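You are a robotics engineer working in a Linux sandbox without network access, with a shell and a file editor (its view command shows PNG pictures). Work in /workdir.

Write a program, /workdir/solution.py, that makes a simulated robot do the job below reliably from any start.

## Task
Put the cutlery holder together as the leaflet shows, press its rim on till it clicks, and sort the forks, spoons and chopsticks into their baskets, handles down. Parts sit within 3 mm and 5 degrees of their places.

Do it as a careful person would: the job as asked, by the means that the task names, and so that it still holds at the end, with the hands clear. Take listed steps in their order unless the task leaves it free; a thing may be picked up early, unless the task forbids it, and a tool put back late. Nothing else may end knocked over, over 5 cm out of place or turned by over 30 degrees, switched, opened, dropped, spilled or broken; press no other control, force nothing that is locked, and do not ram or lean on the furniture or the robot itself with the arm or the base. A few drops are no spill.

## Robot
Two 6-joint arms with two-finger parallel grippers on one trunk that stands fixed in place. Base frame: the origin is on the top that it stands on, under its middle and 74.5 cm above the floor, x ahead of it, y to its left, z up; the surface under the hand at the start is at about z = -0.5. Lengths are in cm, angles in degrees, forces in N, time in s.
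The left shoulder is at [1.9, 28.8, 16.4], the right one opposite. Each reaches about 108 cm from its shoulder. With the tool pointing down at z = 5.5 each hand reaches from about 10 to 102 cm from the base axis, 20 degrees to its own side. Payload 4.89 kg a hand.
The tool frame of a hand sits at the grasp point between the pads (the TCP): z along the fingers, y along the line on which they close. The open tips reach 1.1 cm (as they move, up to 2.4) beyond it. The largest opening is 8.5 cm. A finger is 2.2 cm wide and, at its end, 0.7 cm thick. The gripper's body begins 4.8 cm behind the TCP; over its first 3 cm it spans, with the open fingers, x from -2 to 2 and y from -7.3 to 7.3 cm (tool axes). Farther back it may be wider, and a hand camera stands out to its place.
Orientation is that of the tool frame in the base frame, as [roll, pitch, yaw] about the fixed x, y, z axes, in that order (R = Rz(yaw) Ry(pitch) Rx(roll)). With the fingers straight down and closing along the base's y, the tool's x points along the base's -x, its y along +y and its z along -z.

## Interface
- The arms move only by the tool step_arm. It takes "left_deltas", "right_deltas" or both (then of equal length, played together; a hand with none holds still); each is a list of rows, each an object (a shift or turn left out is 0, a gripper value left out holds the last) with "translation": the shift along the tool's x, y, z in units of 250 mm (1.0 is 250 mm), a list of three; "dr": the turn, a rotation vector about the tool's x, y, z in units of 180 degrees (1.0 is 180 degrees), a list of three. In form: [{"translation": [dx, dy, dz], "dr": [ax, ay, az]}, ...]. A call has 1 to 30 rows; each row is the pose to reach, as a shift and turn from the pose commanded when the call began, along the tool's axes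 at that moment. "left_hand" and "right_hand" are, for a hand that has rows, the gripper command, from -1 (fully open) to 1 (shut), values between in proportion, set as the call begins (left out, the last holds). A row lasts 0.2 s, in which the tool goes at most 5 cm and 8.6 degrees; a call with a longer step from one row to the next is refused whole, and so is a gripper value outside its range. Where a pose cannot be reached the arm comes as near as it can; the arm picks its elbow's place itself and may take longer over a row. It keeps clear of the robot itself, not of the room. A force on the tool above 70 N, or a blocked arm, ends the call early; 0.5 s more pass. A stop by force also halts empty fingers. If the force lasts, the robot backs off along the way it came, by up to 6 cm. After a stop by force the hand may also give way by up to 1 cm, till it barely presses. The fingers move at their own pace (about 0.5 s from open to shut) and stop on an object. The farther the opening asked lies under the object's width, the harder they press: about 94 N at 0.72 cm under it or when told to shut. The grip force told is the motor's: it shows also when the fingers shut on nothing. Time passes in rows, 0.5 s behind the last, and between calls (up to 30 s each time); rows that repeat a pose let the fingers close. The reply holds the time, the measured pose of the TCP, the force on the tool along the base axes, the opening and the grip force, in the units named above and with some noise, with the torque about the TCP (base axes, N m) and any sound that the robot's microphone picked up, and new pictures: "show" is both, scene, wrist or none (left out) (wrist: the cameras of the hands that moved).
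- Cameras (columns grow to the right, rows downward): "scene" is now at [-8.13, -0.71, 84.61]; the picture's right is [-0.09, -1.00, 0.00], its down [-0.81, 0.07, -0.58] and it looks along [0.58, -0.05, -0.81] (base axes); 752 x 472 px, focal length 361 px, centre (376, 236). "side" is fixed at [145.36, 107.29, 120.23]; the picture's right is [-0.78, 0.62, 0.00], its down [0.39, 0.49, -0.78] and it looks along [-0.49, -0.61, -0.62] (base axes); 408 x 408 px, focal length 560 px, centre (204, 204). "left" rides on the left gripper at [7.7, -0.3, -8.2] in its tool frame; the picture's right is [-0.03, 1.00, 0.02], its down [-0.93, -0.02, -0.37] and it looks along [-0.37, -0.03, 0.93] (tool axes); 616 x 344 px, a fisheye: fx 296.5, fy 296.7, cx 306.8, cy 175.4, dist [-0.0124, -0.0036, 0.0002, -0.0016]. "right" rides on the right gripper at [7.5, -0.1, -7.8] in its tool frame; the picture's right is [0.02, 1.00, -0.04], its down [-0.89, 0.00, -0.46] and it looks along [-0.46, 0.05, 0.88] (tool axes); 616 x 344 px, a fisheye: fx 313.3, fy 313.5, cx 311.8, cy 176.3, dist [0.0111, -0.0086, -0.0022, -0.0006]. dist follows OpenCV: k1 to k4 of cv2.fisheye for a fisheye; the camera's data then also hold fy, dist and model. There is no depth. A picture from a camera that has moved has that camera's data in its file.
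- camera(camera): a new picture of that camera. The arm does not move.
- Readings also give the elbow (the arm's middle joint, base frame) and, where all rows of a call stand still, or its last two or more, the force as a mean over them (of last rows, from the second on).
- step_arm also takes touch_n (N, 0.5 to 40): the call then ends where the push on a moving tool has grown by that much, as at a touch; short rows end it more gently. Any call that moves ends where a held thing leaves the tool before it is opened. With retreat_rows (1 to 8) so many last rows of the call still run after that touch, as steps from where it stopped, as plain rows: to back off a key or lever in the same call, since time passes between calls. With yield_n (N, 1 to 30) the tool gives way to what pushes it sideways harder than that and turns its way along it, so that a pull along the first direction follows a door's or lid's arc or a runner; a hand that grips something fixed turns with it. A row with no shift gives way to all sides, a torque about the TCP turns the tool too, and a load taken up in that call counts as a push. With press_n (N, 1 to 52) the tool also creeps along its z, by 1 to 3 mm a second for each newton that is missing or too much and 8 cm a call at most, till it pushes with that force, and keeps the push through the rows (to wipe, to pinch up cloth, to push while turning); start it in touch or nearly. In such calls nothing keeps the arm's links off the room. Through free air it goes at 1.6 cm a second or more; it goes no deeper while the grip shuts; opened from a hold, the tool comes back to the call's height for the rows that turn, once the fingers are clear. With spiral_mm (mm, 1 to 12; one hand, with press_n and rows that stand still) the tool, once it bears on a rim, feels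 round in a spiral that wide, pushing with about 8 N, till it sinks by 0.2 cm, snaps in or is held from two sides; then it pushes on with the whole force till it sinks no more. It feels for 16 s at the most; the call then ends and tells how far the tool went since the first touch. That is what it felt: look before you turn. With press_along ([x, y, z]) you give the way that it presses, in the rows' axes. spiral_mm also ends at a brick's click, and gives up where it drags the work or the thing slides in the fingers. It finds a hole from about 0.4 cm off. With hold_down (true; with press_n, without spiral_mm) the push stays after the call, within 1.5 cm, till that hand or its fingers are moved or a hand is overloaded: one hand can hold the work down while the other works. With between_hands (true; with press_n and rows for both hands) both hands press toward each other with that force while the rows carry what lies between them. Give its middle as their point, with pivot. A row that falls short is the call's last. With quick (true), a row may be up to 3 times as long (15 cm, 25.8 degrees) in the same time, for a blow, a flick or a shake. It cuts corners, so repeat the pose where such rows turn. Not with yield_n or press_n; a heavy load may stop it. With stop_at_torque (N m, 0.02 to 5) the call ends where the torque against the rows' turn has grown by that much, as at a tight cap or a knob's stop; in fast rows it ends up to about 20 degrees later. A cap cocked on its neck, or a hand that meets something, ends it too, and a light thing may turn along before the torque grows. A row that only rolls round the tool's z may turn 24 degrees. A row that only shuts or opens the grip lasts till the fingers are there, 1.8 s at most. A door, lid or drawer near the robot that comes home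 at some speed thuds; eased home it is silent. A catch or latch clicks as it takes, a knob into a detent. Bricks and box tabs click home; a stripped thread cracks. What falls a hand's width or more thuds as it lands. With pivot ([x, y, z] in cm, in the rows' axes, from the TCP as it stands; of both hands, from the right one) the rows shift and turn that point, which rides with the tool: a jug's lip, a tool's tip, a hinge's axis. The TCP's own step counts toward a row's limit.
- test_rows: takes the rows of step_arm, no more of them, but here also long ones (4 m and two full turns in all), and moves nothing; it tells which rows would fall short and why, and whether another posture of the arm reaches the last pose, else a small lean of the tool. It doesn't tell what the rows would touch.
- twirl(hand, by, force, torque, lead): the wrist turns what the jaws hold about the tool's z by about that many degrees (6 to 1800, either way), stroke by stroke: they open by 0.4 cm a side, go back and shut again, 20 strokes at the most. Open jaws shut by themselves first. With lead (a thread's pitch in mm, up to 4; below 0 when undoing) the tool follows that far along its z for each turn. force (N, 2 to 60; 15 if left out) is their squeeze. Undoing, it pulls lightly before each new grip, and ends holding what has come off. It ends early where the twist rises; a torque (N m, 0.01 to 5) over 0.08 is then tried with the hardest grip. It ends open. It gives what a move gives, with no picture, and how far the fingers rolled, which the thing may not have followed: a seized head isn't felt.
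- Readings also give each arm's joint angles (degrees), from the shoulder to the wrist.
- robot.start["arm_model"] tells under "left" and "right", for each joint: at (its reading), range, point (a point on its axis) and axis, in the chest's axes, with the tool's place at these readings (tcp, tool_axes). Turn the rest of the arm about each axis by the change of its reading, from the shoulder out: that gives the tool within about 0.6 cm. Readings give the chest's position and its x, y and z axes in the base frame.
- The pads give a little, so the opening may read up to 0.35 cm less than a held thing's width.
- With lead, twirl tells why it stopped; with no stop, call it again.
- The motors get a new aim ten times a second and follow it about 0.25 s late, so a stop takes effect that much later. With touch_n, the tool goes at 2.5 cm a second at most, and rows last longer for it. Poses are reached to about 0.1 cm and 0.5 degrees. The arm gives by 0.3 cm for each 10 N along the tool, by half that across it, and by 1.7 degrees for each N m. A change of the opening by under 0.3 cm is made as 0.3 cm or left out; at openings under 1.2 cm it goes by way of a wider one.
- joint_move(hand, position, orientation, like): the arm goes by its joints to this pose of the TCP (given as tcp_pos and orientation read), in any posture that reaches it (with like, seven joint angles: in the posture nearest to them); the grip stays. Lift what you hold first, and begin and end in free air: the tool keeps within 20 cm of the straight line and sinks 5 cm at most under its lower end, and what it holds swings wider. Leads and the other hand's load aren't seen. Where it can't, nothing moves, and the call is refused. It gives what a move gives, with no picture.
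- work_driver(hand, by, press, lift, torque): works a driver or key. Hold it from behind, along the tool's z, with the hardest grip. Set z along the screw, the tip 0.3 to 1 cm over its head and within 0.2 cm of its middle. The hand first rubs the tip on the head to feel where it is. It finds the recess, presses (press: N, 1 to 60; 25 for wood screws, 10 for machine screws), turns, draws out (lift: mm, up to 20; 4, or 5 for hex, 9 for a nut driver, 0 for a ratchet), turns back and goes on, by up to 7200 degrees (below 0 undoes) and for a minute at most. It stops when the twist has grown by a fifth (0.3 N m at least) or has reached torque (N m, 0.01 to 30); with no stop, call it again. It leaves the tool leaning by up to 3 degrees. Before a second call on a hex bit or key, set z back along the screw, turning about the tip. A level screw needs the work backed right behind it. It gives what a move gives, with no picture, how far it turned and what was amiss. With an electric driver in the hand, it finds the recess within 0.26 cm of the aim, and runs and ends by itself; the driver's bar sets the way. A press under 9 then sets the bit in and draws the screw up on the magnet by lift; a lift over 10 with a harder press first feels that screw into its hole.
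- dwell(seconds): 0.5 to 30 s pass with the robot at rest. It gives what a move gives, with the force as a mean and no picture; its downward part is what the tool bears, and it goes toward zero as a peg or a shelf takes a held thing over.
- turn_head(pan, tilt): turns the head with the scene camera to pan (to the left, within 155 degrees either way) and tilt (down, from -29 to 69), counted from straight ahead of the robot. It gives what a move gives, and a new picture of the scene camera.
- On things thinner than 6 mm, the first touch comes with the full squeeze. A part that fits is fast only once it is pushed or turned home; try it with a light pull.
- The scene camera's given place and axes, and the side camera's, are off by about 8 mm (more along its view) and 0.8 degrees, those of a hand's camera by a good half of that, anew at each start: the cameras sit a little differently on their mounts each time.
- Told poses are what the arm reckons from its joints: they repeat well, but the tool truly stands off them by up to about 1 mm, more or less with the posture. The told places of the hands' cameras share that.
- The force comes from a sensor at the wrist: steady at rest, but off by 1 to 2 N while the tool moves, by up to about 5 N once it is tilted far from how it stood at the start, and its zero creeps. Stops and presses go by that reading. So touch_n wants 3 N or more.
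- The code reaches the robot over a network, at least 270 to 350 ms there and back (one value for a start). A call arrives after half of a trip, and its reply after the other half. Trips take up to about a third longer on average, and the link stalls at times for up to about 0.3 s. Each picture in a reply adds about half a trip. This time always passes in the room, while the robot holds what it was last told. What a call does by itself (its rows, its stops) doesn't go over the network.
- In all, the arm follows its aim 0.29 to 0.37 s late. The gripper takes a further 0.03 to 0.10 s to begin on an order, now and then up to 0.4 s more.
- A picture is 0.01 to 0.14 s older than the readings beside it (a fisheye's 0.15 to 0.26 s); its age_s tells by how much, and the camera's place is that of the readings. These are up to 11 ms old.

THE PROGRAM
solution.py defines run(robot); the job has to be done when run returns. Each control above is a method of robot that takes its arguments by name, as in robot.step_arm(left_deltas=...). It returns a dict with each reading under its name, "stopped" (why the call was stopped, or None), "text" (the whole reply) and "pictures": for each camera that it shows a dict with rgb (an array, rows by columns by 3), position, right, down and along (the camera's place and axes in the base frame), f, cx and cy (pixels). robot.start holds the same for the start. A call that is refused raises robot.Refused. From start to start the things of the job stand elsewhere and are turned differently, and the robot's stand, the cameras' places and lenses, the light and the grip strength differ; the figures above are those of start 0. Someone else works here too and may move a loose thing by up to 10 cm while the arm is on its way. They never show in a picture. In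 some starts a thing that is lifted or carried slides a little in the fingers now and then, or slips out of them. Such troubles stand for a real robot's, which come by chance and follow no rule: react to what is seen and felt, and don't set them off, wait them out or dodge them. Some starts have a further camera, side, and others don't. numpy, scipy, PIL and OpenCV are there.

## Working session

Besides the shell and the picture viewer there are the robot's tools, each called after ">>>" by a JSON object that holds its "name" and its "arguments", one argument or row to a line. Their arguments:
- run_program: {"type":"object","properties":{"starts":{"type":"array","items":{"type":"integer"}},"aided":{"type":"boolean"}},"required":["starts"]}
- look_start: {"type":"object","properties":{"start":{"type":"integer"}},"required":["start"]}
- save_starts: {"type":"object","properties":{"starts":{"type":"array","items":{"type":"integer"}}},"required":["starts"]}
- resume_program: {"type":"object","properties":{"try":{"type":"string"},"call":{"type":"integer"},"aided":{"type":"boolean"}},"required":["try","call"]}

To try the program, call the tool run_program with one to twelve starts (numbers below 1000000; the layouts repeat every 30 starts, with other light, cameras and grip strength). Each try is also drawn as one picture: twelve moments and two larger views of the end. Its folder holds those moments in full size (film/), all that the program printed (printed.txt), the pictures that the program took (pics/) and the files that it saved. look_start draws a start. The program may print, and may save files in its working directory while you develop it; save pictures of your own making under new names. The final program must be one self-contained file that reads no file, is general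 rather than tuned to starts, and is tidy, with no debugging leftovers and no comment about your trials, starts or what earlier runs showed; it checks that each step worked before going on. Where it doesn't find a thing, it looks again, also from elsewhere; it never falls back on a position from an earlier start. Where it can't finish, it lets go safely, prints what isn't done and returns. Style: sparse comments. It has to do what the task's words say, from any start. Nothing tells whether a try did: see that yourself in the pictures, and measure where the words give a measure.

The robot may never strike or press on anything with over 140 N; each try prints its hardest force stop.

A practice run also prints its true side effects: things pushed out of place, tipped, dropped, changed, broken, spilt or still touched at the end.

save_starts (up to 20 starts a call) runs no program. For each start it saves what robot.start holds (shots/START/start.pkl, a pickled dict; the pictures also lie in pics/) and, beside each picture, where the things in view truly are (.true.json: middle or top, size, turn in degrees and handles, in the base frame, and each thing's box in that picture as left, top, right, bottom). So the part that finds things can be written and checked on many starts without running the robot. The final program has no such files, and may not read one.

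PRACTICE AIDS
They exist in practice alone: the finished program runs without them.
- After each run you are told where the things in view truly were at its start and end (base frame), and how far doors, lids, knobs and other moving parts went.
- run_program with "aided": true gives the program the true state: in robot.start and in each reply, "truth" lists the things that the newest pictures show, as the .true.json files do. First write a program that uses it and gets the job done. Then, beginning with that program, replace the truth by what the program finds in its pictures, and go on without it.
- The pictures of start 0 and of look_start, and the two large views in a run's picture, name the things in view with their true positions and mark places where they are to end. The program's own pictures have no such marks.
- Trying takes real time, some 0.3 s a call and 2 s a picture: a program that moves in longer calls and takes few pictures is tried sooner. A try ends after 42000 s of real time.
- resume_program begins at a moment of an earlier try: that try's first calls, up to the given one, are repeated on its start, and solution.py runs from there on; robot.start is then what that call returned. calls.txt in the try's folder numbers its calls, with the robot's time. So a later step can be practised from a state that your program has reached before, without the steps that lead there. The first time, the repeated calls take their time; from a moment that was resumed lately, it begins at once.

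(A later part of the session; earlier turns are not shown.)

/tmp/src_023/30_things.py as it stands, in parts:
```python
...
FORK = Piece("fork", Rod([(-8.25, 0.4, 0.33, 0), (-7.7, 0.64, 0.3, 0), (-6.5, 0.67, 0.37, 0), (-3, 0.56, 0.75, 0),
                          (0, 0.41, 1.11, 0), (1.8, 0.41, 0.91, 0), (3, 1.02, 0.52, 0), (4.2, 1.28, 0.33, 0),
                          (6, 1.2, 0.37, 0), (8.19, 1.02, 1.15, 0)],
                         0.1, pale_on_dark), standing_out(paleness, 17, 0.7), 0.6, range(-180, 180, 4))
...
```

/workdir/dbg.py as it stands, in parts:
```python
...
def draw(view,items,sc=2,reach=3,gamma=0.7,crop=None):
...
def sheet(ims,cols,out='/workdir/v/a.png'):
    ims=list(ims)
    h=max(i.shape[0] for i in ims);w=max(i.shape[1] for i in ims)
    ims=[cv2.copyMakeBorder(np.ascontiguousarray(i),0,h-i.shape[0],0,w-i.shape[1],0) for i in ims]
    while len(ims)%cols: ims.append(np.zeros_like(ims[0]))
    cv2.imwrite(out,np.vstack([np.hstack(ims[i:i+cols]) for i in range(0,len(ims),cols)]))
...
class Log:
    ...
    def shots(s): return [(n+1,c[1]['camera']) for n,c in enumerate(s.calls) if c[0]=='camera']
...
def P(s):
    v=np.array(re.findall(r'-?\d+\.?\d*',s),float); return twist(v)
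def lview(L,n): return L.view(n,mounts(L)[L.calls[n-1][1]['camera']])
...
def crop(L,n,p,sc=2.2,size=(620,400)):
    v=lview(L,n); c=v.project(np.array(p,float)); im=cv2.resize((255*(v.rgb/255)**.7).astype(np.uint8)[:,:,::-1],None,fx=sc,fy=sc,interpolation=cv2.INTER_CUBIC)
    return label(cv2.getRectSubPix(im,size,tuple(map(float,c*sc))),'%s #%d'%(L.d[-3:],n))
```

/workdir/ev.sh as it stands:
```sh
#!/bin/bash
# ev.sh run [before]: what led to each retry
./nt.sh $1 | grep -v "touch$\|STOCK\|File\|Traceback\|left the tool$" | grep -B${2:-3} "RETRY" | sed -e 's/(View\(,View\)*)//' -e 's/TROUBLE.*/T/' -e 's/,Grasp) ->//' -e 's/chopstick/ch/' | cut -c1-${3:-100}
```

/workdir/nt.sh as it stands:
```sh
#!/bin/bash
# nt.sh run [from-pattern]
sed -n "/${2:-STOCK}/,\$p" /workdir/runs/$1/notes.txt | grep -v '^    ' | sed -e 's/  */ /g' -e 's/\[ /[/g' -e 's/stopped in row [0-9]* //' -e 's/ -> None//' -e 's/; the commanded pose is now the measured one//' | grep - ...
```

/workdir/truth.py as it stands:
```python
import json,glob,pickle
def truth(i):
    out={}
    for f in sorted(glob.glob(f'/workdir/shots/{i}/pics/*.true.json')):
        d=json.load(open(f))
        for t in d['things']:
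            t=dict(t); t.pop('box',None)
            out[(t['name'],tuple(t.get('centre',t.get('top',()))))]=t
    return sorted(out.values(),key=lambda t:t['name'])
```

View /workdir/runs/023_start161/film.png

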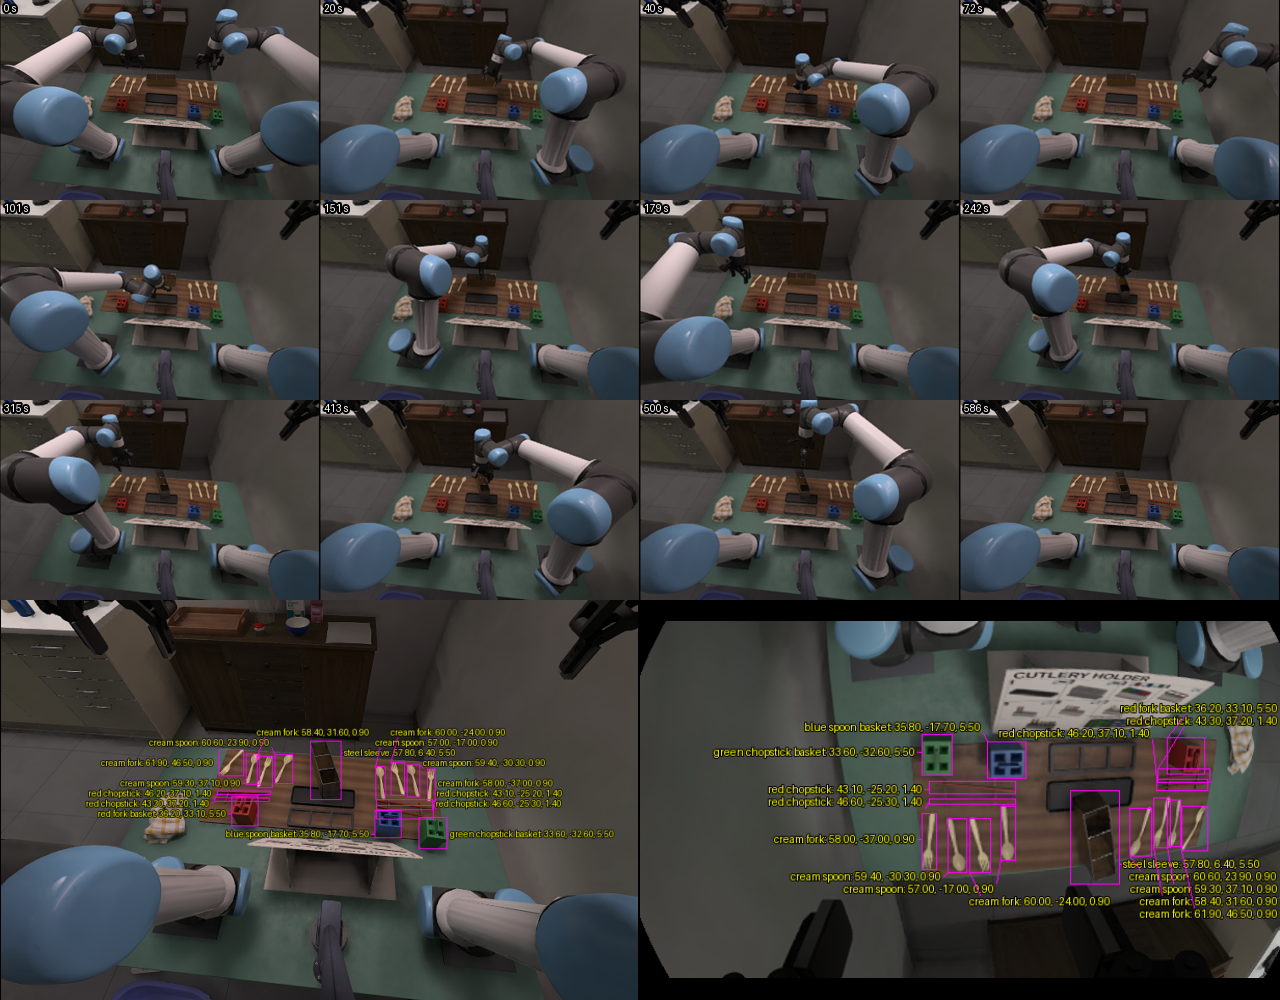

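```bash
cd /workdir && ./nt.sh 023_start165 "LOST fork" | cut -c1-150 | grep -v holder | head -70; cat src/20_vision.py src/10_geom.py
```

```text
#583 LOST fork 0.0 [51.1 14.75 19.43][-150. -56. 81.8]
#583 RETRY the fork slipped out of the fingers
#586 filled -0.06
#599 STOCK fo(53,-24,-0.2) fo(54,28,-0.0) fo(55,-35,-0.2) fo(49,7,-0.3)
#599 PLAN fork left tilt -35 open 2.6 cost 10.0
#602 confirm (fork[54.38 28.18 0.25][-0. 0.4 5.5],(View)) -> True
#605 confirm (fork[54.4 28.25 0.4 ][-0. 0.2 5.6],(View,View)) -> True
#609 shut left 0.87
#610 take (left,fork[54.4 28.25 0.4 ][-0. 0.2 5.6],Grasp) ->
#617 load fork [-0.04 -0.05 -0.02][-0.1 -1.2 -0.2] 0.58 2 0
#619 glance [0. -0.04 0. ][0. 0. -0.4] 0.60
#624 in [-0.01 0.03 0.02] [2.3 0.1 1.5] 0.87
#631 filled 0.28
#631 stands fork [42.16 4.28 0.44][0. 0. 2.] [-1.45 5.92]
#631 PLAN fork right tilt 12 open 2.6 cost 5.8
#634 confirm (fork[52.66 -24.14 0.17][0.1 0.5 -11.6],(View)) -> True
#637 confirm (fork[52.69 -24.21 0.35][0. 0.1 -11.8],(View,View)) -> True
#641 shut right 0.96
#642 take (right,fork[52.69 -24.21 0.35][0. 0.1 -11.8],Grasp) ->
#643 TEXT (right hand): the held thing left the tool
#643 LOST fork 0.0 [54.99 -12.5 7.12][-44.4 163.6 4.2]
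#643 set_down (right,([54.6 -2.96 2.94][-87.3 145.2 9.2])) TROUBLE the fork slipped out of the fingers
#643 RETRY the fork slipped out of the fingers
#648 filled -0.10
#663 STOCK fo(55,-35,0.0) fo(54,-17,-0.0) fo(49,6,-0.1)
#663 PLAN fork right tilt 0 open 2.6 cost 5.4
#665 confirm (fork[54.13 -17.4 0.25][-0.1 0.6 14.2],(View)) -> True
#668 confirm (fork[54.12 -17.44 0.35][-0. 0.2 14. ],(View,View)) -> True
#672 shut right 0.93
#673 take (right,fork[54.12 -17.44 0.35][-0. 0.2 14. ],Grasp) ->
#676 TEXT (right hand): touch
#678 set_down (right,([53.97 13.07 2.76][-128.2 126.4 0. ]))
#678 PLAN fork left tilt 35 open 2.6 cost 3.6
#681 confirm (fork[54. 12.39 0.22][-0.8 0.6 90.7],(View)) -> True
#684 confirm (fork[53.93 12.38 0.37][-0.2 0. 91. ],(View,View)) -> True
#688 shut left 0.87
#689 take (left,fork[53.93 12.38 0.37][-0.2 0. 91. ],Grasp) ->
#696 load fork [-0.16 -0.08 0.03][0.6 -0.5 -0.4] 0.52 2 0
#698 glance [0.13 -0.09 0. ][0. 0. 0.9] 0.69
#703 in [0.03 -0.07 -0.02] [2. 0.4 2. ] 0.87
#706 TEXT (left hand): the held thing left the tool
#711 filled 0.31
#711 stands fork [42.09 4.3 0.44][0. 0. 0.8] [-1.45 9.52]
#717 shut left 0.28
#718 lifted [-0.1 0.4 -3.4] [-0.05 0.12 0. ]
#725 leaflet [26.58 8.77 -0.36][0. 0. 2.1]
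#731 leaflet [26.41 8.89 -0.36][0. 0. 2.4]
#731 slide_leaflet ([26.54 8.84 -0.36][0. 0. 2.1])
#731 PLAN fork right tilt -45 open 2.6 cost 4.2
#734 confirm (fork[54.98 -35.31 0.28][0. 0.3 -3.5],(View)) -> True
#737 confirm (fork[54.97 -35.33 0.26][0. 0.6 -3.3],(View,View)) -> True
#741 shut right 0.87
#742 take (right,fork[54.97 -35.33 0.26][0. 0.6 -3.3],Grasp) ->
#747 load fork [0.05 0.01 -0.08][-0.1 -1.3 0.1] 0.74 1 0
#749 glance [0.63 0.01 0. ][0. 0. 0.4] 0.57
#760 in [0.02 -0.03 -0.01] [1.3 -0.3 0.8] 0.87
#767 filled 0.37
#767 stands fork [42.14 4.27 0.44][0. 0. 2.] [1.45 5.92]
#773 shut left 0.28
#774 lifted [0.2 0.2 -3.4] [-0.04 0.13 -0.02]
#781 leaflet [26.87 -2.14 -0.36][0. 0. 2.4]
#786 leaflet [26.68 -2.01 -0.36][0. 0. 3.]
#786 slide_leaflet ([26.8 -2.1 -0.36][0. 0. 2.4])
#786 PLAN fork left tilt -55 open 2.0 cost 110.9
#789 confirm (fork[48.99 6.79 1.06][-0.6 -0.6 -91.7],(View)) TROUBLE the fork is not where it was
#789 RETRY the fork is not where it was
#791 filled -0.12
#804 STOCK fo(49,7,0.4)
#804 PLAN fork left tilt -55 open 2.0 cost 111.6
#807 confirm (fork[49.02 5.59 1.55][-0.3 0.3 88.8],(View)) TROUBLE the fork is not where it was


# ---------------------------------------------------------------- pictures

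class View:
    """A picture with its camera; `mount` corrects the camera's told pose."""

    def __init__(self, picture, mount=np.eye(4), blinds=()):
        self.rgb = np.asarray(picture["rgb"], np.float32)
        axes = np.array([picture["right"], picture["down"], picture["along"]], float).T
        self.told = shift(*picture["position"])
        self.told[:3, :3] = Rotation.from_matrix(axes).as_matrix()
        self.pose = self.told @ mount
        self.focal = np.array([picture["f"], picture.get("fy", picture["f"])])
        self.centre = np.array([picture["cx"], picture["cy"]])
        self.dist = picture["dist"] if picture.get("model") == "fisheye" else None
        self.blinds = Boxes(blinds)

    @property
    def eye(self):
        return self.pose[:3, 3]

    def behind(self, boxes):
        view = copy.copy(self)
        view.blinds = Boxes([*self.blinds.boxes, *boxes])
        return view

    def project(self, P):
        q = (P - self.eye) @ self.pose[:3, :3]
        if self.dist is None:
            scale = 1 / np.maximum(q[..., 2], 1e-3)
        else:
            r = np.hypot(q[..., 0], q[..., 1]) + 1e-9
            t = np.minimum(np.arctan2(r, q[..., 2]), 1.4)
            scale = t * np.polyval([*self.dist[::-1], 1], t * t) / r
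        return q[..., :2] * scale[..., None] * self.focal + self.centre

    def sees(self, P):
        uv = self.project(P)
        size = np.array(self.rgb.shape[1::-1])
        ok = ((uv > 3) & (uv < size - 4)).all(-1)
        if self.dist is not None:
            ok &= np.linalg.norm((uv - self.centre) / self.focal, axis=-1) < 0.98
        ok[ok] = ~self.blinds.hide(self.eye, P[ok])
        return ok

    def sample(self, uv, image=None):
        grid = uv.reshape(len(uv), -1, 2).astype(np.float32)
        image = self.rgb if image is None else image
        out = cv2.remap(image, grid, None, cv2.INTER_CUBIC, borderMode=cv2.BORDER_REPLICATE)
        return out.reshape(uv.shape[:-1] + image.shape[2:])


# An edge model is an array of short pieces: two ends, then the normals of the two faces that meet there.

def edge(a, b, n1, n2, step=1.2):
    a, b = np.array(a, float), np.array(b, float)
    cuts = np.linspace(a, b, max(1, round(np.linalg.norm(b - a) / step)) + 1)
    return [[p, q, n1, n2] for p, q in zip(cuts, cuts[1:])]


def frame_edges(hx, hy, z, up=1, out=1, at=(0, 0), trim=0.15, step=1.2):
    """A level rectangle; out is -1 round a hole."""
    x, y = at
    pieces = []
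    for s in (-1, 1):
        pieces += edge((x + s * hx, y - hy + trim, z), (x + s * hx, y + hy - trim, z), (0, 0, up), (s * out, 0, 0), step)
        pieces += edge((x - hx + trim, y + s * hy, z), (x + hx - trim, y + s * hy, z), (0, 0, up), (0, s * out, 0), step)
    return pieces


def post_edges(hx, hy, low, high, step=1.5):
    return [piece for sx in (-1, 1) for sy in (-1, 1)
            for piece in edge((sx * hx, sy * hy, low), (sx * hx, sy * hy, high), (sx, 0, 0), (0, sy, 0), step)]


# Each cue rates colour profiles (pieces, steps of half a pixel from inside to outside, rgb).

def slope(profiles):
    padded = np.pad(profiles, [(0, 0), (2, 2)] + [(0, 0)] * (profiles.ndim - 2), "edge")
    return padded[:, 4:] + padded[:, 3:-1] - padded[:, 1:-3] - padded[:, :-4]


def tone(rgb):
    return np.log(rgb.clip(0) + 12)


def redness(rgb):
    return tone(rgb) @ [1.7, -1.7, 0.5]


def paleness(rgb):
    return tone(rgb) @ [0.3, 0.45, 0.25]


def steeliness(rgb):
    return tone(rgb) @ [-0.3, 0.5, 0.8]


def black_on_wood(profiles):
    return slope(profiles @ [1.0, 0.0, -0.85]) * 80 / (profiles.mean((1, 2)) + 10).clip(30, 80)[:, None]


def any_step(profiles):
    return 35 * np.linalg.norm(slope(tone(profiles)), axis=-1)


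def pale_on_dark(profiles):
    return -slope(profiles @ [0.3, 0.45, 0.25]) * 40 / (profiles.mean((1, 2)) + 10)[:, None]


def red_on_plain(profiles):
    return -30 * slope(redness(profiles))


def bright_line(profiles):
    f = np.pad(profiles @ [-0.3, 0.5, 0.8], [(0, 0), (7, 7)], "edge")
    middle = (f[:, 5:-9] + f[:, 7:-7] + f[:, 9:-5]) / 3
    return middle - 0.75 * np.maximum(f[:, :-14], f[:, 14:]) - 0.25 * np.minimum(f[:, :-14], f[:, 14:])


class Shape:
    """What a thing looks like (edges, cue) and the room it takes (boxes)."""

    def __init__(self, edges, cue, boxes, outline=False, hiding=()):
        self.edges, self.cue, self.boxes = np.array(edges, float), cue, boxes
        self.outline, self.hiding = outline, Boxes(hiding)

    def on_any_ground(self):
        shape = copy.copy(self)
        shape.cue = self.cue if self.cue is bright_line else any_step
        return shape

    def points(self, spacing=4.5):
        return np.vstack([box.grid(spacing) for box in self.boxes])

    def upright(self):
        return np.eye(4)

    def stretch(self, points):
        return np.digitize(points[:, 1] / abs(self.edges[:, :2, 1]).max(), [-0.4, 0.4])

    def visible(self, view, T):
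        """Ends of the pieces in sight, and for each a direction away from the thing."""
        a, b, n1, n2 = self.edges.transpose(1, 0, 2)
        eye = apply(inv(T), view.eye)
        sight = unit(eye - (a + b) / 2)
        f1, f2 = (sight * n1).sum(-1), (sight * n2).sum(-1)
        ok = f1 * f2 < 0 if self.outline else np.maximum(f1, f2) > 0.12
        ok &= ~self.hiding.hide(eye, self.edges[:, :2]).any(1)
        return a[ok], b[ok], (n1 + n2)[ok]

    def match(self, view, T, reach):
        """Seeks each piece within `reach` pixels: model points, normals, pixels, strengths."""
        a, b, away = self.visible(view, T)
        ok = view.sees(apply(T, [a, b])).all(0)
        if not ok.any():
            return np.zeros((0, 3)), np.zeros((0, 2)), np.zeros((0, 2)), np.zeros(0)
        a, b, away = a[ok], b[ok], away[ok]
        points = a[:, None] + (b - a)[:, None] * np.linspace(0.07, 0.93, 7)[:, None]
        uv = view.project(apply(T, points))
        normal = unit((uv[:, -1] - uv[:, 0])[:, ::-1] * [1, -1])
        outside = view.project(apply(T, points[:, 3] + 0.05 * away)) - uv[:, 3]
        normal *= np.where((normal * outside).sum(-1) < 0, -1, 1)[:, None]
        steps = np.arange(-reach - 4, reach + 4.1, 0.5)
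        profiles = view.sample(uv[:, :, None] + normal[:, None, None] * steps[:, None]).mean(1)
        score = self.cue(profiles)
        peak = np.zeros(score.shape, bool)
        peak[:, 8:-8] = (score[:, 8:-8] >= score[:, 7:-9]) & (score[:, 8:-8] > score[:, 9:-7])
        best = (peak * score * np.exp(-(steps / reach) ** 2)).argmax(1).clip(1, len(steps) - 2)
        rows = np.arange(len(best))
        left, top, right = (score[rows, best + k] for k in (-1, 0, 1))
        offset = steps[best] + (0.25 * (left - right) / np.minimum(left - 2 * top + right, -1e-6)).clip(-0.3, 0.3)
        return points[:, 3], normal, uv[:, 3] + normal * offset[:, None], (top * peak[rows, best]).clip(0)


class Rod(Shape):
    """A slim thing along x. Each section is x, half width, height of the sides, depth of the keel."""

    def __init__(self, sections, thickness, cue, step=0.8):
        self.sections = sections = np.array(sections, float)
        x = np.concatenate([np.linspace(p, q, max(1, round((q - p) / step)), endpoint=False)
                            for p, q in zip(sections[:, 0], sections[1:, 0])] + [sections[-1:, 0]])
        w, z, keel = (np.interp(x, sections[:, 0], sections[:, k]) for k in (1, 2, 3))
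        self.thickness, self.square = thickness, thickness is None
        h = w if self.square else thickness / 2
        self.spine, self.half = np.stack([x, 0 * x, z], -1), w
        self.rings = np.stack([np.stack([x, sy * w, z + sz * h], -1) for sy in (-1, 1) for sz in (-1, 1)]
                              + [np.stack([x, sy * 0.35 * w, z - keel], -1) for sy in (-1, 1)], 1)
        parts = [self.rings[max(i[0] - 1, 0):i[-1] + 1] for i in np.array_split(np.arange(len(x)), 3)]
        boxes = [Box(part.min((0, 1)), part.max((0, 1))) for part in parts]
        super().__init__([], cue, boxes)

    def turned_over(self):
        return Rod(self.sections * [1, 1, -1, -1] + [0, 0, 1.3, 0], self.thickness, self.cue)

    def stretch(self, points):
        return np.digitize(points[:, 0], np.linspace(self.spine[0, 0] + 0.1, self.spine[-1, 0] - 0.1, 5))

    def point(self, x):
        return np.array([x, 0.0, np.interp(x, self.spine[:, 0], self.spine[:, 2])])

    def upright(self):
        """Its pose when it stands on the handle's end, with its upper face toward +x."""
        end = self.spine[0]
        run, _, rise = self.point(0) - end
        return turn(z=180) @ turn(y=np.degrees(np.arctan2(rise, run)) - 90) @ shift(*-end)

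    def width(self, x):
        return 2 * np.interp(x, self.spine[:, 0], self.half)

    def visible(self, view, T):
        sight = apply(inv(T), view.eye) - self.spine[1:]
        across = unit(np.cross(np.diff(self.spine, axis=0), sight))
        extent = ((self.rings[1:] + self.rings[:-1]) * across[:, None]).sum(-1)
        i = np.arange(len(across))
        hi, lo = extent.argmax(1), extent.argmin(1)
        last = [0, 0, -1, -1]
        ends, half = self.spine[last], self.half[last, None]
        sides = across[last] * half * [[0.9], [-0.9], [0.9], [-0.9]]
        if self.square:
            ends[:, 1:] -= unit(sight[0, 1:]) * half * np.sign(sight[last, :1] * ends[:, :1])
        return (np.concatenate([self.rings[i, hi], self.rings[i, lo], ends]),
                np.concatenate([self.rings[i + 1, hi], self.rings[i + 1, lo], ends + sides]),
                np.concatenate([across, -across, np.outer([-1, -1, 1, 1], [1, 0, 0])]))


class Assembly(Shape):
    """Shapes at fixed poses, fitted as one."""

    def __init__(self, members):
        self.members = members
        super().__init__(np.concatenate([apply(pose, shape.edges[:, :2]) for shape, pose in members]), None, [])

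    def match(self, view, T, reach):
        found = [(pose, *shape.match(view, T @ pose, reach)) for shape, pose in self.members]
        return [np.concatenate(column) for column in zip(*[(apply(pose, points), *rest) for pose, points, *rest in found])]


def misses(view, T, found):
    points, normal, uv, _ = found
    return ((view.project(apply(T, points)) - uv) * normal).sum(-1)


def weights(found):
    strength = found[3]
    return np.sqrt((strength / (np.median(strength) + 3)).clip(0, 1)) if len(strength) else strength


def hits_of(shape, views, T):
    """For each piece of edge in sight, how well the pictures show it just there, and the stretch it belongs to."""
    hits, places = [np.zeros(0)], [np.zeros(0)]
    for view in views:
        found = shape.match(view, T, 4)
        leeway = (0.08 * view.focal[0] / np.linalg.norm(apply(T, found[0]) - view.eye, axis=1)).clip(1.3, 3)
        hits.append(np.exp(-(misses(view, T, found) / leeway) ** 2) * (found[3] / 12).clip(0, 1))
        places.append(shape.stretch(found[0]))
    return np.concatenate(hits), np.concatenate(places)


def agreement(shape, views, T):
    hits, places = hits_of(shape, views, T)
    if len(hits) < 8:
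        return 0.0
    return 0.6 * hits.mean() + 0.4 * min(np.r_[hits[places == k], 0.5].mean() for k in np.unique(places))


LEVEL = (5, 5, 0, 0, 0, 20)
FREE = (5, 5, 5, 20, 20, 20)


def refine(shape, views, T, slack=LEVEL, reaches=(10, 6, 3, 2)):
    """Fits the pose to the edges; `slack` is how far each of its six freedoms may stray."""
    slack, x, start = np.array(slack, float), np.zeros(6), T
    for reach in reaches:
        rows = [np.zeros((0, 8))]
        for view in views:
            points, normal, uv, _ = found = shape.match(view, T, reach)
            miss = ((view.project(apply(T, points + 0.01 * np.eye(4)[:, None, :3])) - uv) * normal).sum(-1)
            pull = (miss[:3] - miss[3]).T / 0.01
            rows.append(np.c_[pull, np.radians(np.cross(points, pull)), miss[3], weights(found) ** 2])
        rows = np.vstack(rows)
        J, miss, trust, step = rows[:, :6] * slack, rows[:, 6], rows[:, 7], np.zeros(6)
        for _ in range(8):
            w = trust / (1 + ((miss + J @ step) / (0.3 * reach)) ** 2)
            step = -np.linalg.solve(J.T @ (J * w[:, None]) + np.eye(6), J.T @ (w * miss) + x)
        x += step
        T = start @ twist(x * slack)
    return T, agreement(shape, views, T)


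def displacement(shape, A, B):
    return np.linalg.norm(apply(A, shape.points()) - apply(B, shape.points()), axis=1).max()


def nearest_views(views, shape, T, count=3):
    points = apply(T, shape.points())
    worth = np.array([view.sees(points).mean() / np.linalg.norm(view.eye - T[:3, 3]) for view in views])
    return [views[i] for i in np.argsort(-worth)[:count] if worth[i] >= 0.35 * worth.max()]


def best_fit(fits, head_start=0.0):
    """The pose and score of the best fit; the first one may be given a head start."""
    first, *others = list(fits) or [(None, 0.0)]
    return max([first, *others], key=lambda fit: fit[1] + head_start * (fit is first))
"""Assembles the cutlery holder as its leaflet shows and sorts the cutlery into it.

Lengths are in cm, angles in degrees, forces in N. Poses are 4x4 matrices.
"""
import copy
from functools import partial

import cv2
import numpy as np
from scipy.optimize import least_squares
from scipy.spatial.distance import cdist
from scipy.spatial.transform import Rotation


# ---------------------------------------------------------------- geometry

def shift(x=0.0, y=0.0, z=0.0):
    T = np.eye(4)
    T[:3, 3] = x, y, z
    return T


def turn(x=0.0, y=0.0, z=0.0):
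    T = np.eye(4)
    T[:3, :3] = cv2.Rodrigues(np.radians([x, y, z], dtype=float))[0]
    return T


def twist(v):
    T = turn(*v[3:])
    T[:3, 3] = v[:3]
    return T


def flat(x, y, z, yaw):
    return twist([x, y, z, 0, 0, yaw])


def inv(T):
    U = np.eye(4)
    U[:3, :3] = T[:3, :3].T
    U[:3, 3] = -T[:3, 3] @ T[:3, :3]
    return U


def apply(T, P):
    return np.asarray(P, float) @ T[:3, :3].T + T[:3, 3]


def unit(v):
    v = np.asarray(v, float)
    return v / (np.linalg.norm(v, axis=-1, keepdims=True) + 1e-12)


def rotvec(T):
    return Rotation.from_matrix(T[:3, :3]).as_rotvec(degrees=True)


def yaw_of(T):
    return np.degrees(np.arctan2(T[1, 0], T[0, 0]))


def tilt_of(T):
    return np.degrees(np.arccos(np.clip(T[2, 2], -1, 1)))


def gap(A, B):
    """Distance and angle between two poses."""
    D = inv(A) @ B
    return np.linalg.norm(D[:3, 3]), np.linalg.norm(rotvec(D))


def blend(A, B, share):
    D = inv(A) @ B
    return A @ twist(share * np.r_[D[:3, 3], rotvec(D)])


def line(A, B):
    distance, angle = gap(A, B)
    return np.array([blend(A, B, share) for share in np.linspace(0, 1, int(max(distance, angle / 3)) + 2)])


class Box:
    def __init__(self, low, high, pose=np.eye(4)):
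        self.low, self.high, self.pose = np.array(low, float), np.array(high, float), pose

    def at(self, T):
        return Box(self.low, self.high, T @ self.pose)

    def grid(self, spacing=4.5):
        cuts = [np.linspace(a, b, int((b - a) / spacing) + 2) for a, b in zip(self.low, self.high)]
        return apply(self.pose, np.stack(np.meshgrid(*cuts), -1).reshape(-1, 3))


class Boxes:
    """Many boxes, tested against many points at once."""

    def __init__(self, boxes):
        self.boxes = boxes
        self.back = np.array([shift(*-(box.low + box.high) / 2) @ inv(box.pose) for box in boxes]).reshape(-1, 4, 4)
        self.half = np.array([(box.high - box.low) / 2 for box in boxes]).reshape(-1, 3, 1)

    def local(self, P):
        return self.back[:, :3, :3] @ P.reshape(-1, 3).T + self.back[:, :3, 3:]

    def distances(self, P):
        d = abs(self.local(P)) - self.half
        return (np.linalg.norm(np.maximum(d, 0), axis=1) + np.minimum(d.max(1), 0)).reshape(-1, *P.shape[:-1])

    def hide(self, eye, P):
        eye = self.local(eye)
        d = self.local(P) - eye + 1e-9
        middle, spread = -eye / d, self.half / abs(d)
        enter, leave = (middle - spread).max(1), (middle + spread).min(1)
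        return ((enter < leave) & (leave > 0) & (enter < 0.99)).any(0).reshape(P.shape[:-1])
```

View /workdir/runs/023_start165/film.png

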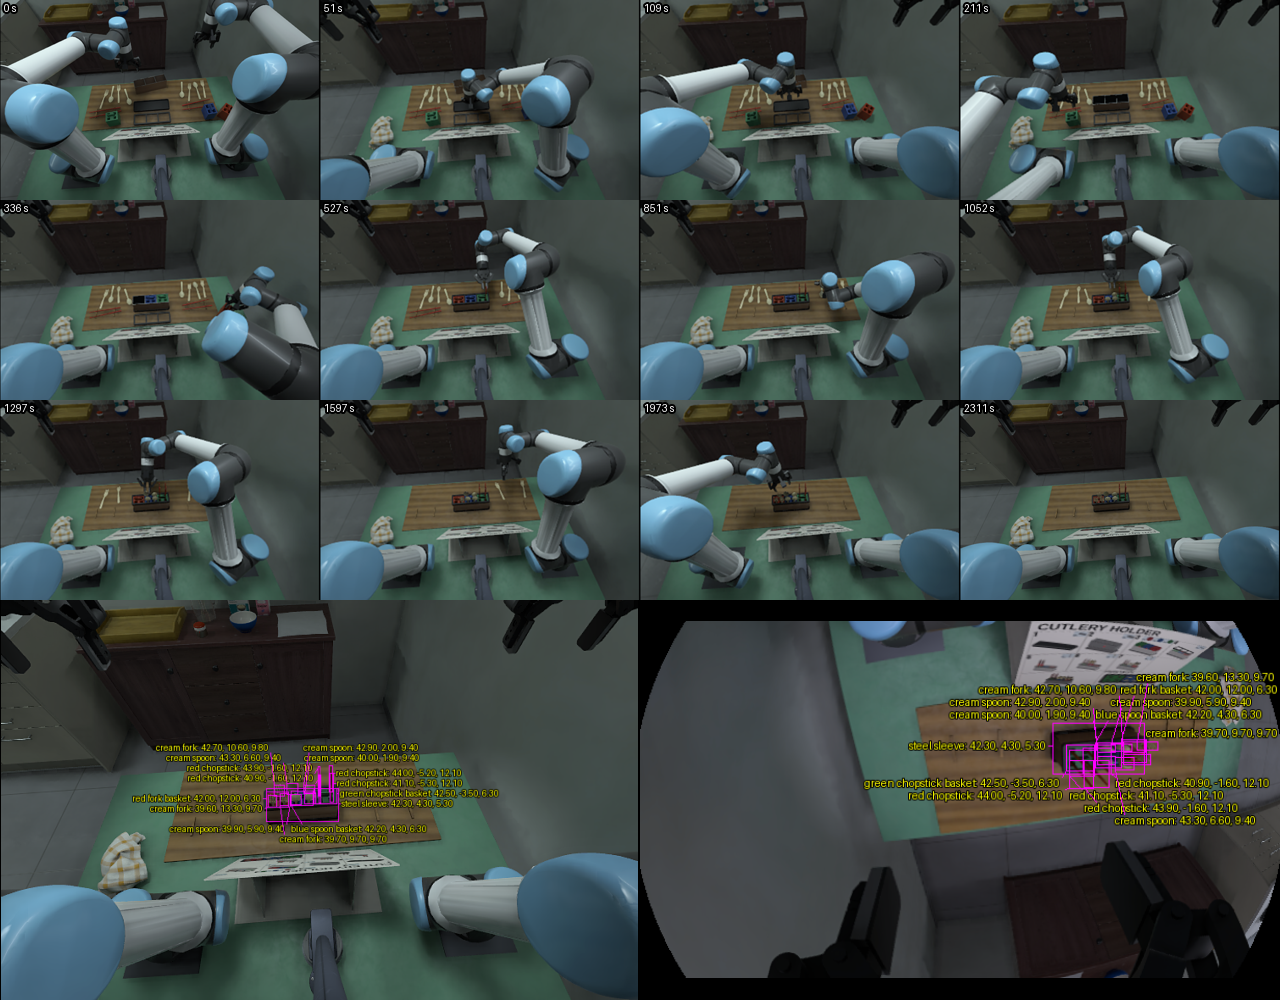

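```bash
cd /workdir && ./nt.sh 023_start165 "#786 PLAN" | cut -c1-150 | grep -v "holder\|filled" | head -50; cat > /tmp/a.py <<'EOF'
from dbg import *
L=Log('023_start165')
sh=[n for n,h in L.shots() if n>=789]
print(sh)
ims=[]
for n in (789,807):
    v=lview(L,n); ims.append(draw(v,[(FORK.shape,P('[48.99 6.79 1.06][-0.6 -0.6 -91.7]'))],sc=2,crop=(640,480)))
    ims.append(crop(L,n,(49,6.5,1),2,(640,480)))
sheet(ims,2)
EOF
PYTHONPATH=/workdir python /tmp/a.py
```

```text
#786 PLAN fork left tilt -55 open 2.0 cost 110.9
#789 confirm (fork[48.99 6.79 1.06][-0.6 -0.6 -91.7],(View)) TROUBLE the fork is not where it was
#789 RETRY the fork is not where it was
#804 STOCK fo(49,7,0.4)
#804 PLAN fork left tilt -55 open 2.0 cost 111.6
#807 confirm (fork[49.02 5.59 1.55][-0.3 0.3 88.8],(View)) TROUBLE the fork is not where it was
#807 RETRY the fork is not where it was
#822 STOCK 
#822 RETRY no fork was found
#839 STOCK fo(49,7,-0.3)
#839 PLAN fork left tilt -55 open 2.0 cost 116.5
#842 confirm (fork[48.81 8.04 0.94][0.7 0.6 -95.5],(View)) TROUBLE the fork is not where it was
#842 RETRY the fork is not where it was
#859 STOCK fo(49,6,0.1)
#859 PLAN fork left tilt -55 open 2.0 cost 119.4
#862 confirm (fork[49.12 7.69 0.47][-0.4 -0.4 -91.5],(View)) TROUBLE the fork is not where it was
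#862 RETRY the fork is not where it was
#877 STOCK 
#877 RETRY no fork was found
#894 STOCK fo(49,7,-0.3)
#894 PLAN fork left tilt 0 open 1.5 cost 120.1
#897 confirm (fork[48.77 7.1 0.95][0.4 0.3 -95.8],(View)) TROUBLE the fork is not where it was
#897 RETRY the fork is not where it was
#913 STOCK fo(49,7,0.0)
#913 PLAN fork left tilt 0 open 1.5 cost 120.3
#916 confirm (fork[49.14 8.18 0.4 ][-0.3 -0.2 -92.4],(View)) TROUBLE the fork is not where it was
#916 RETRY the fork is not where it was
#921 shut left 0.28
#922 lifted [0. 0.3 -3.7] [-0.06 0.09 0. ]
#928 leaflet [26.65 4.19 -0.36][0. 0. 3.]
#934 leaflet [26.59 3.78 -0.36][0. 0. 1.6]
#934 slide_leaflet ([26.64 3.7 -0.36][0. 0. 1.2])Traceback (most recent call last):
  File "/tmp/a.py", line 1, in <module>
    from dbg import *
  File "/workdir/dbg.py", line 2, in <module>
    for f in sorted(glob.glob('/workdir/src/*.py')): exec(compile(open(f).read(),f,'exec'))
                                                     ~~~~^^^^^^^^^^^^^^^^^^^^^^^^^^^^^^^^^^
  File "/workdir/src/10_geom.py", line 8, in <module>
    import cv2
ModuleNotFoundError: No module named 'cv2'
```

View /workdir/v/a.png

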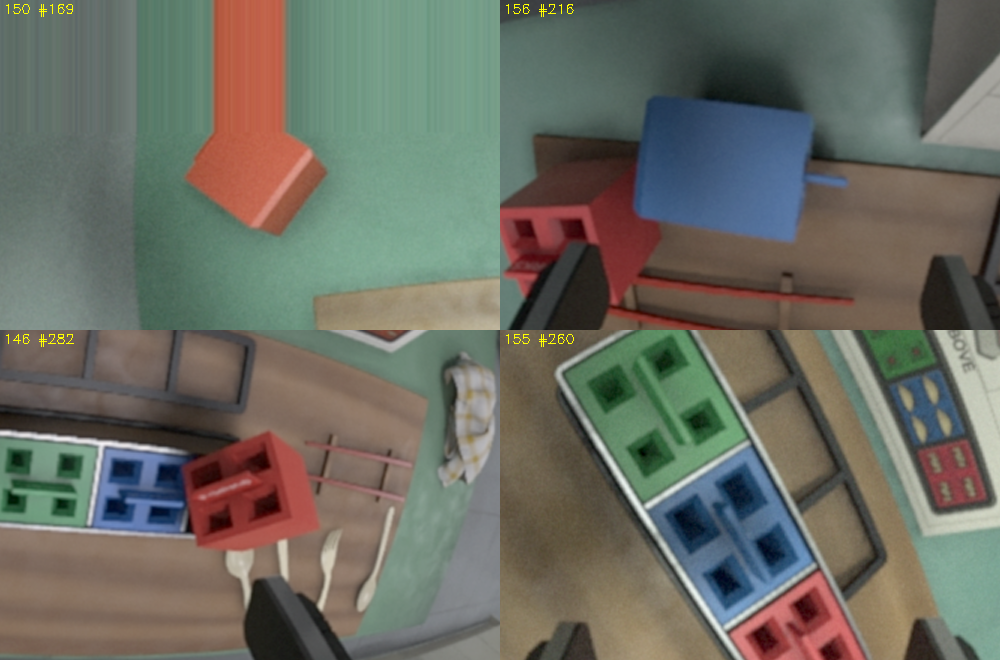

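```bash
cd /workdir && cat > py <<'EOF'
#!/bin/bash
cd /workdir; PYTHONPATH=/workdir:$PYTHONPATH OMP_NUM_THREADS=1 timeout 560 python "$@"
EOF
chmod +x py; ./py /tmp/a.py
```

```text
[789, 791, 793, 795, 797, 800, 802, 804, 807, 809, 811, 813, 815, 818, 820, 822, 824, 828, 830, 832, 835, 837, 839, 842, 845, 847, 849, 851, 855, 857, 859, 862, 864, 866, 868, 870, 873, 875, 877, 879, 883, 885, 887, 890, 892, 894, 897, 900, 902, 904, 906, 909, 911, 913, 916, 931, 934]
```

View /workdir/v/a.png

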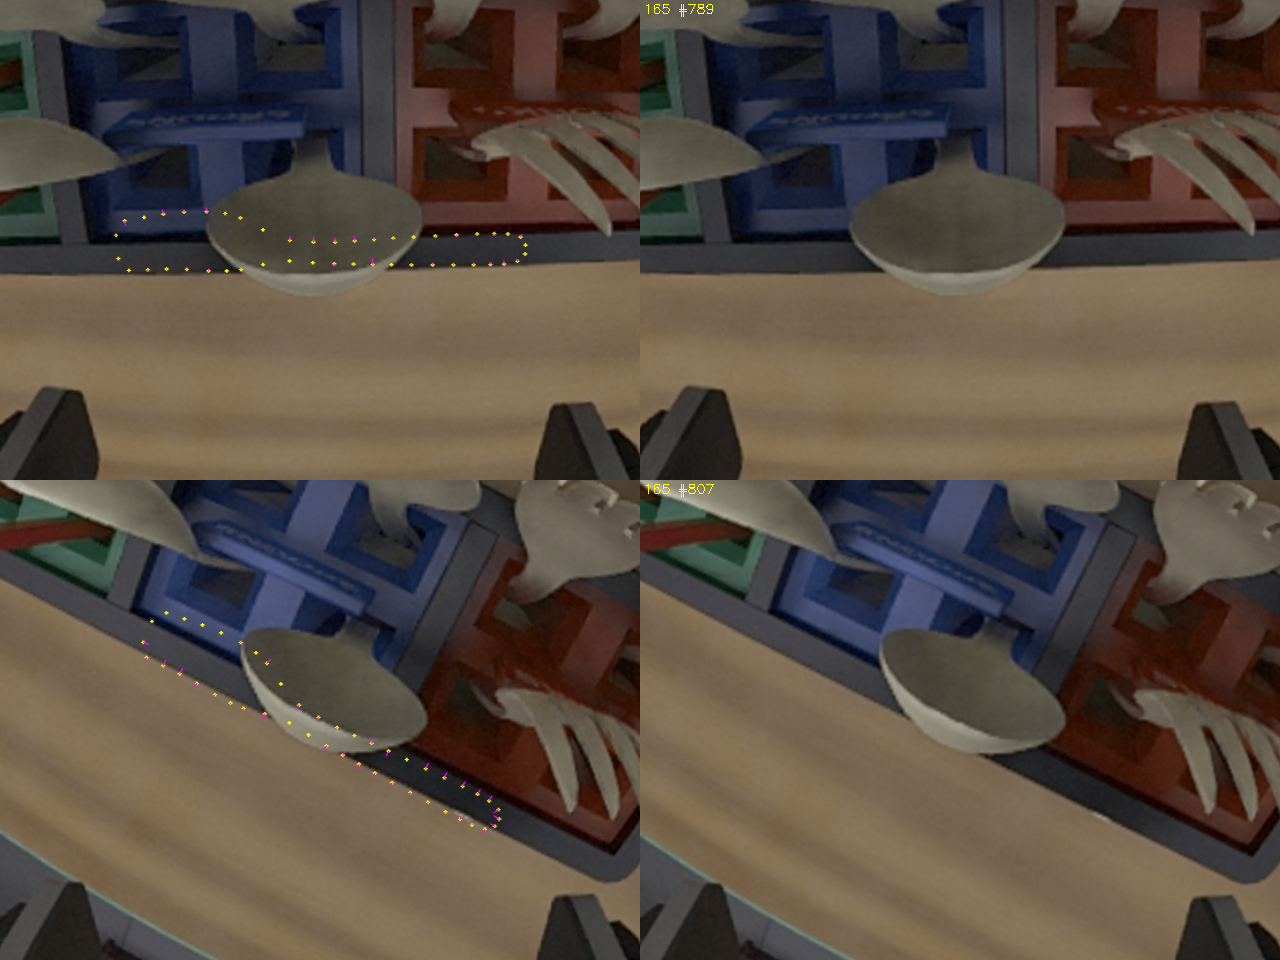

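```bash
cd /workdir && for r in 020 021 023; do grep -h "RETRY.*\(slipped\|slid\)" runs/${r}_*/notes.txt; done | awk '{print $4,$5,$6}' | sort | uniq -c; ./ev.sh 023_start159 4 130; echo; ./ev.sh 023_start168 4 130; grep -c leant runs/023*/notes.txt | tr '\n' ' '; for d in runs/023*; do grep -o "hardest[^/]*" $d/notes.txt | tail -1; done
```

```text
      3 blue basket slipped
      5 chopstick slipped out
      5 fork slipped out
      2 red basket slipped
      2 sleeve slipped out
      6 spoon slid in
      6 spoon slipped out
#344 confirm (spoon[50.28 -42.35 -0.03][0.2 0. -172.6],) -> True
#347 confirm (spoon[50.24 -42.41 -0.16][0.2 0. -172.7],) -> True
#351 shut right 0.99
#352 take (right,spoon[50.24 -42.41 -0.16][0.2 0. -172.7]
#353 RETRY the spoon slid in the fingers
--
#383 PLAN spoon right tilt 25 open 2.6 cost 8.0
#385 confirm (spoon[49.73 -42.44 -0.06][0.5 0. -174.2],) -> True
#388 confirm (spoon[49.73 -42.51 -0.19][0.2 0. -174.4],) -> True
#392 shut right 0.0
#394 RETRY the fingers missed the spoon
--
#529 confirm (spoon[52.38 24.61 -0.07][0. -0.1 4.4],) -> True
#533 shut left 1.08
#534 take (left,spoon[52.38 24.61 -0.07][0. -0.1 4.4]
#535 set_down (left,([54.65 0.6 2.58][86.7 145.6 -9.1])) T
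#535 RETRY the spoon slid in the fingers

#401 confirm (spoon[66.88 17.69 0.02][0.3 -0.4 86.5],) -> True
#404 confirm (spoon[66.96 17.7 -0.14][-0.4 0.2 86.1],) -> True
#408 shut left 1.0
#409 take (left,spoon[66.96 17.7 -0.14][-0.4 0.2 86.1]
#410 RETRY the spoon slid in the fingers
#411 LOST spoon 0.0 [66.17 15.83 23.53][-69.2 -148.4 51.9]
#411 set_down (left,([67.05 19.57 2.52][104.1 97.3 -43.6],[67.51 11.11 2.5 ][131.4 70.7 -54.8],[66.6 11.41 2.5 ][104. 98. -43.4],[
#411 RETRY the spoon slipped out of the fingers
--
#435 confirm (spoon[68.43 18.69 0.04][-0.3 0.2 78.3],) -> True
#441 shut left 0.88
#442 take (left,spoon[68.43 18.69 0.04][-0.3 0.2 78.3]
#443 LOST spoon 0.0 [68.58 19.87 23.83][68.4 -125.3 42.3]
#443 RETRY the spoon slipped out of the fingers
--
#471 shut left 0.88
#472 take (left,spoon[73.53 18.97 -0.02][0.2 -0.2 110.8]
#478 load spoon [-0.05 0.02 -0.02][0.6 -1.3 -0. ] 0.68 2 1
#480 glance [0.08 -0.01 0. ][0. 0. -0.2] 0.79
#485 RETRY the spoon slid in the fingers
#486 LOST spoon 0.0 [50.74 20.2 12.18][15.7 -127.1 2.4]
#486 RETRY the spoon slipped out of the fingers
--
#581 in [0.13 0.87 3.54] [-0.8 1.4 0.5] 0.95
#588 load spoon [-0.04 0.03 -0.01][0.1 -0.2 0. ] 0.45 2 0
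#590 glance [0.03 0.01 0. ][0. 0. 0.2] 0.74
#595 in [0.1 0.94 3.5 ] [-1.4 1.6 0.5] 0.92
#597 RETRY the spoon does not go into its slot
--
#642 glance [0.15 -0. 0. ][0. 0. 1.4] 0.74
#647 in [0.12 0.92 3.43] [-1.2 1.5 0.2] 1.0
#654 load spoon [-0.12 0.03 0.01][0.3 -0.5 -0.1] 0.50 2 0
#656 glance [0.14 -0.04 0. ][0. 0. 1.4] 0.73
#659 RETRY the spoon slid in the fingers
--
#689 confirm (spoon[67.41 3.61 -0.01][-0. 0. 84.9],) -> True
#692 confirm (spoon[67.47 3.62 -0.13][-0.3 0.3 84.7],) -> True
#696 shut left 1.0
#697 take (left,spoon[67.47 3.62 -0.13][-0.3 0.3 84.7]
#698 RETRY the spoon slid in the fingers
runs/023_start157/notes.txt:0 runs/023_start158/notes.txt:0 runs/023_start159/notes.txt:2 runs/023_start160/notes.txt:0 runs/023_start161/notes.txt:0 runs/023_start162/notes.txt:0 runs/023_start163/notes.txt:0 runs/023_start164/notes.txt:0 runs/023_start165/notes.txt:0 runs/023_start166/notes.txt:0 runs/023_start167/notes.txt:0 runs/023_start168/notes.txt:0 
```

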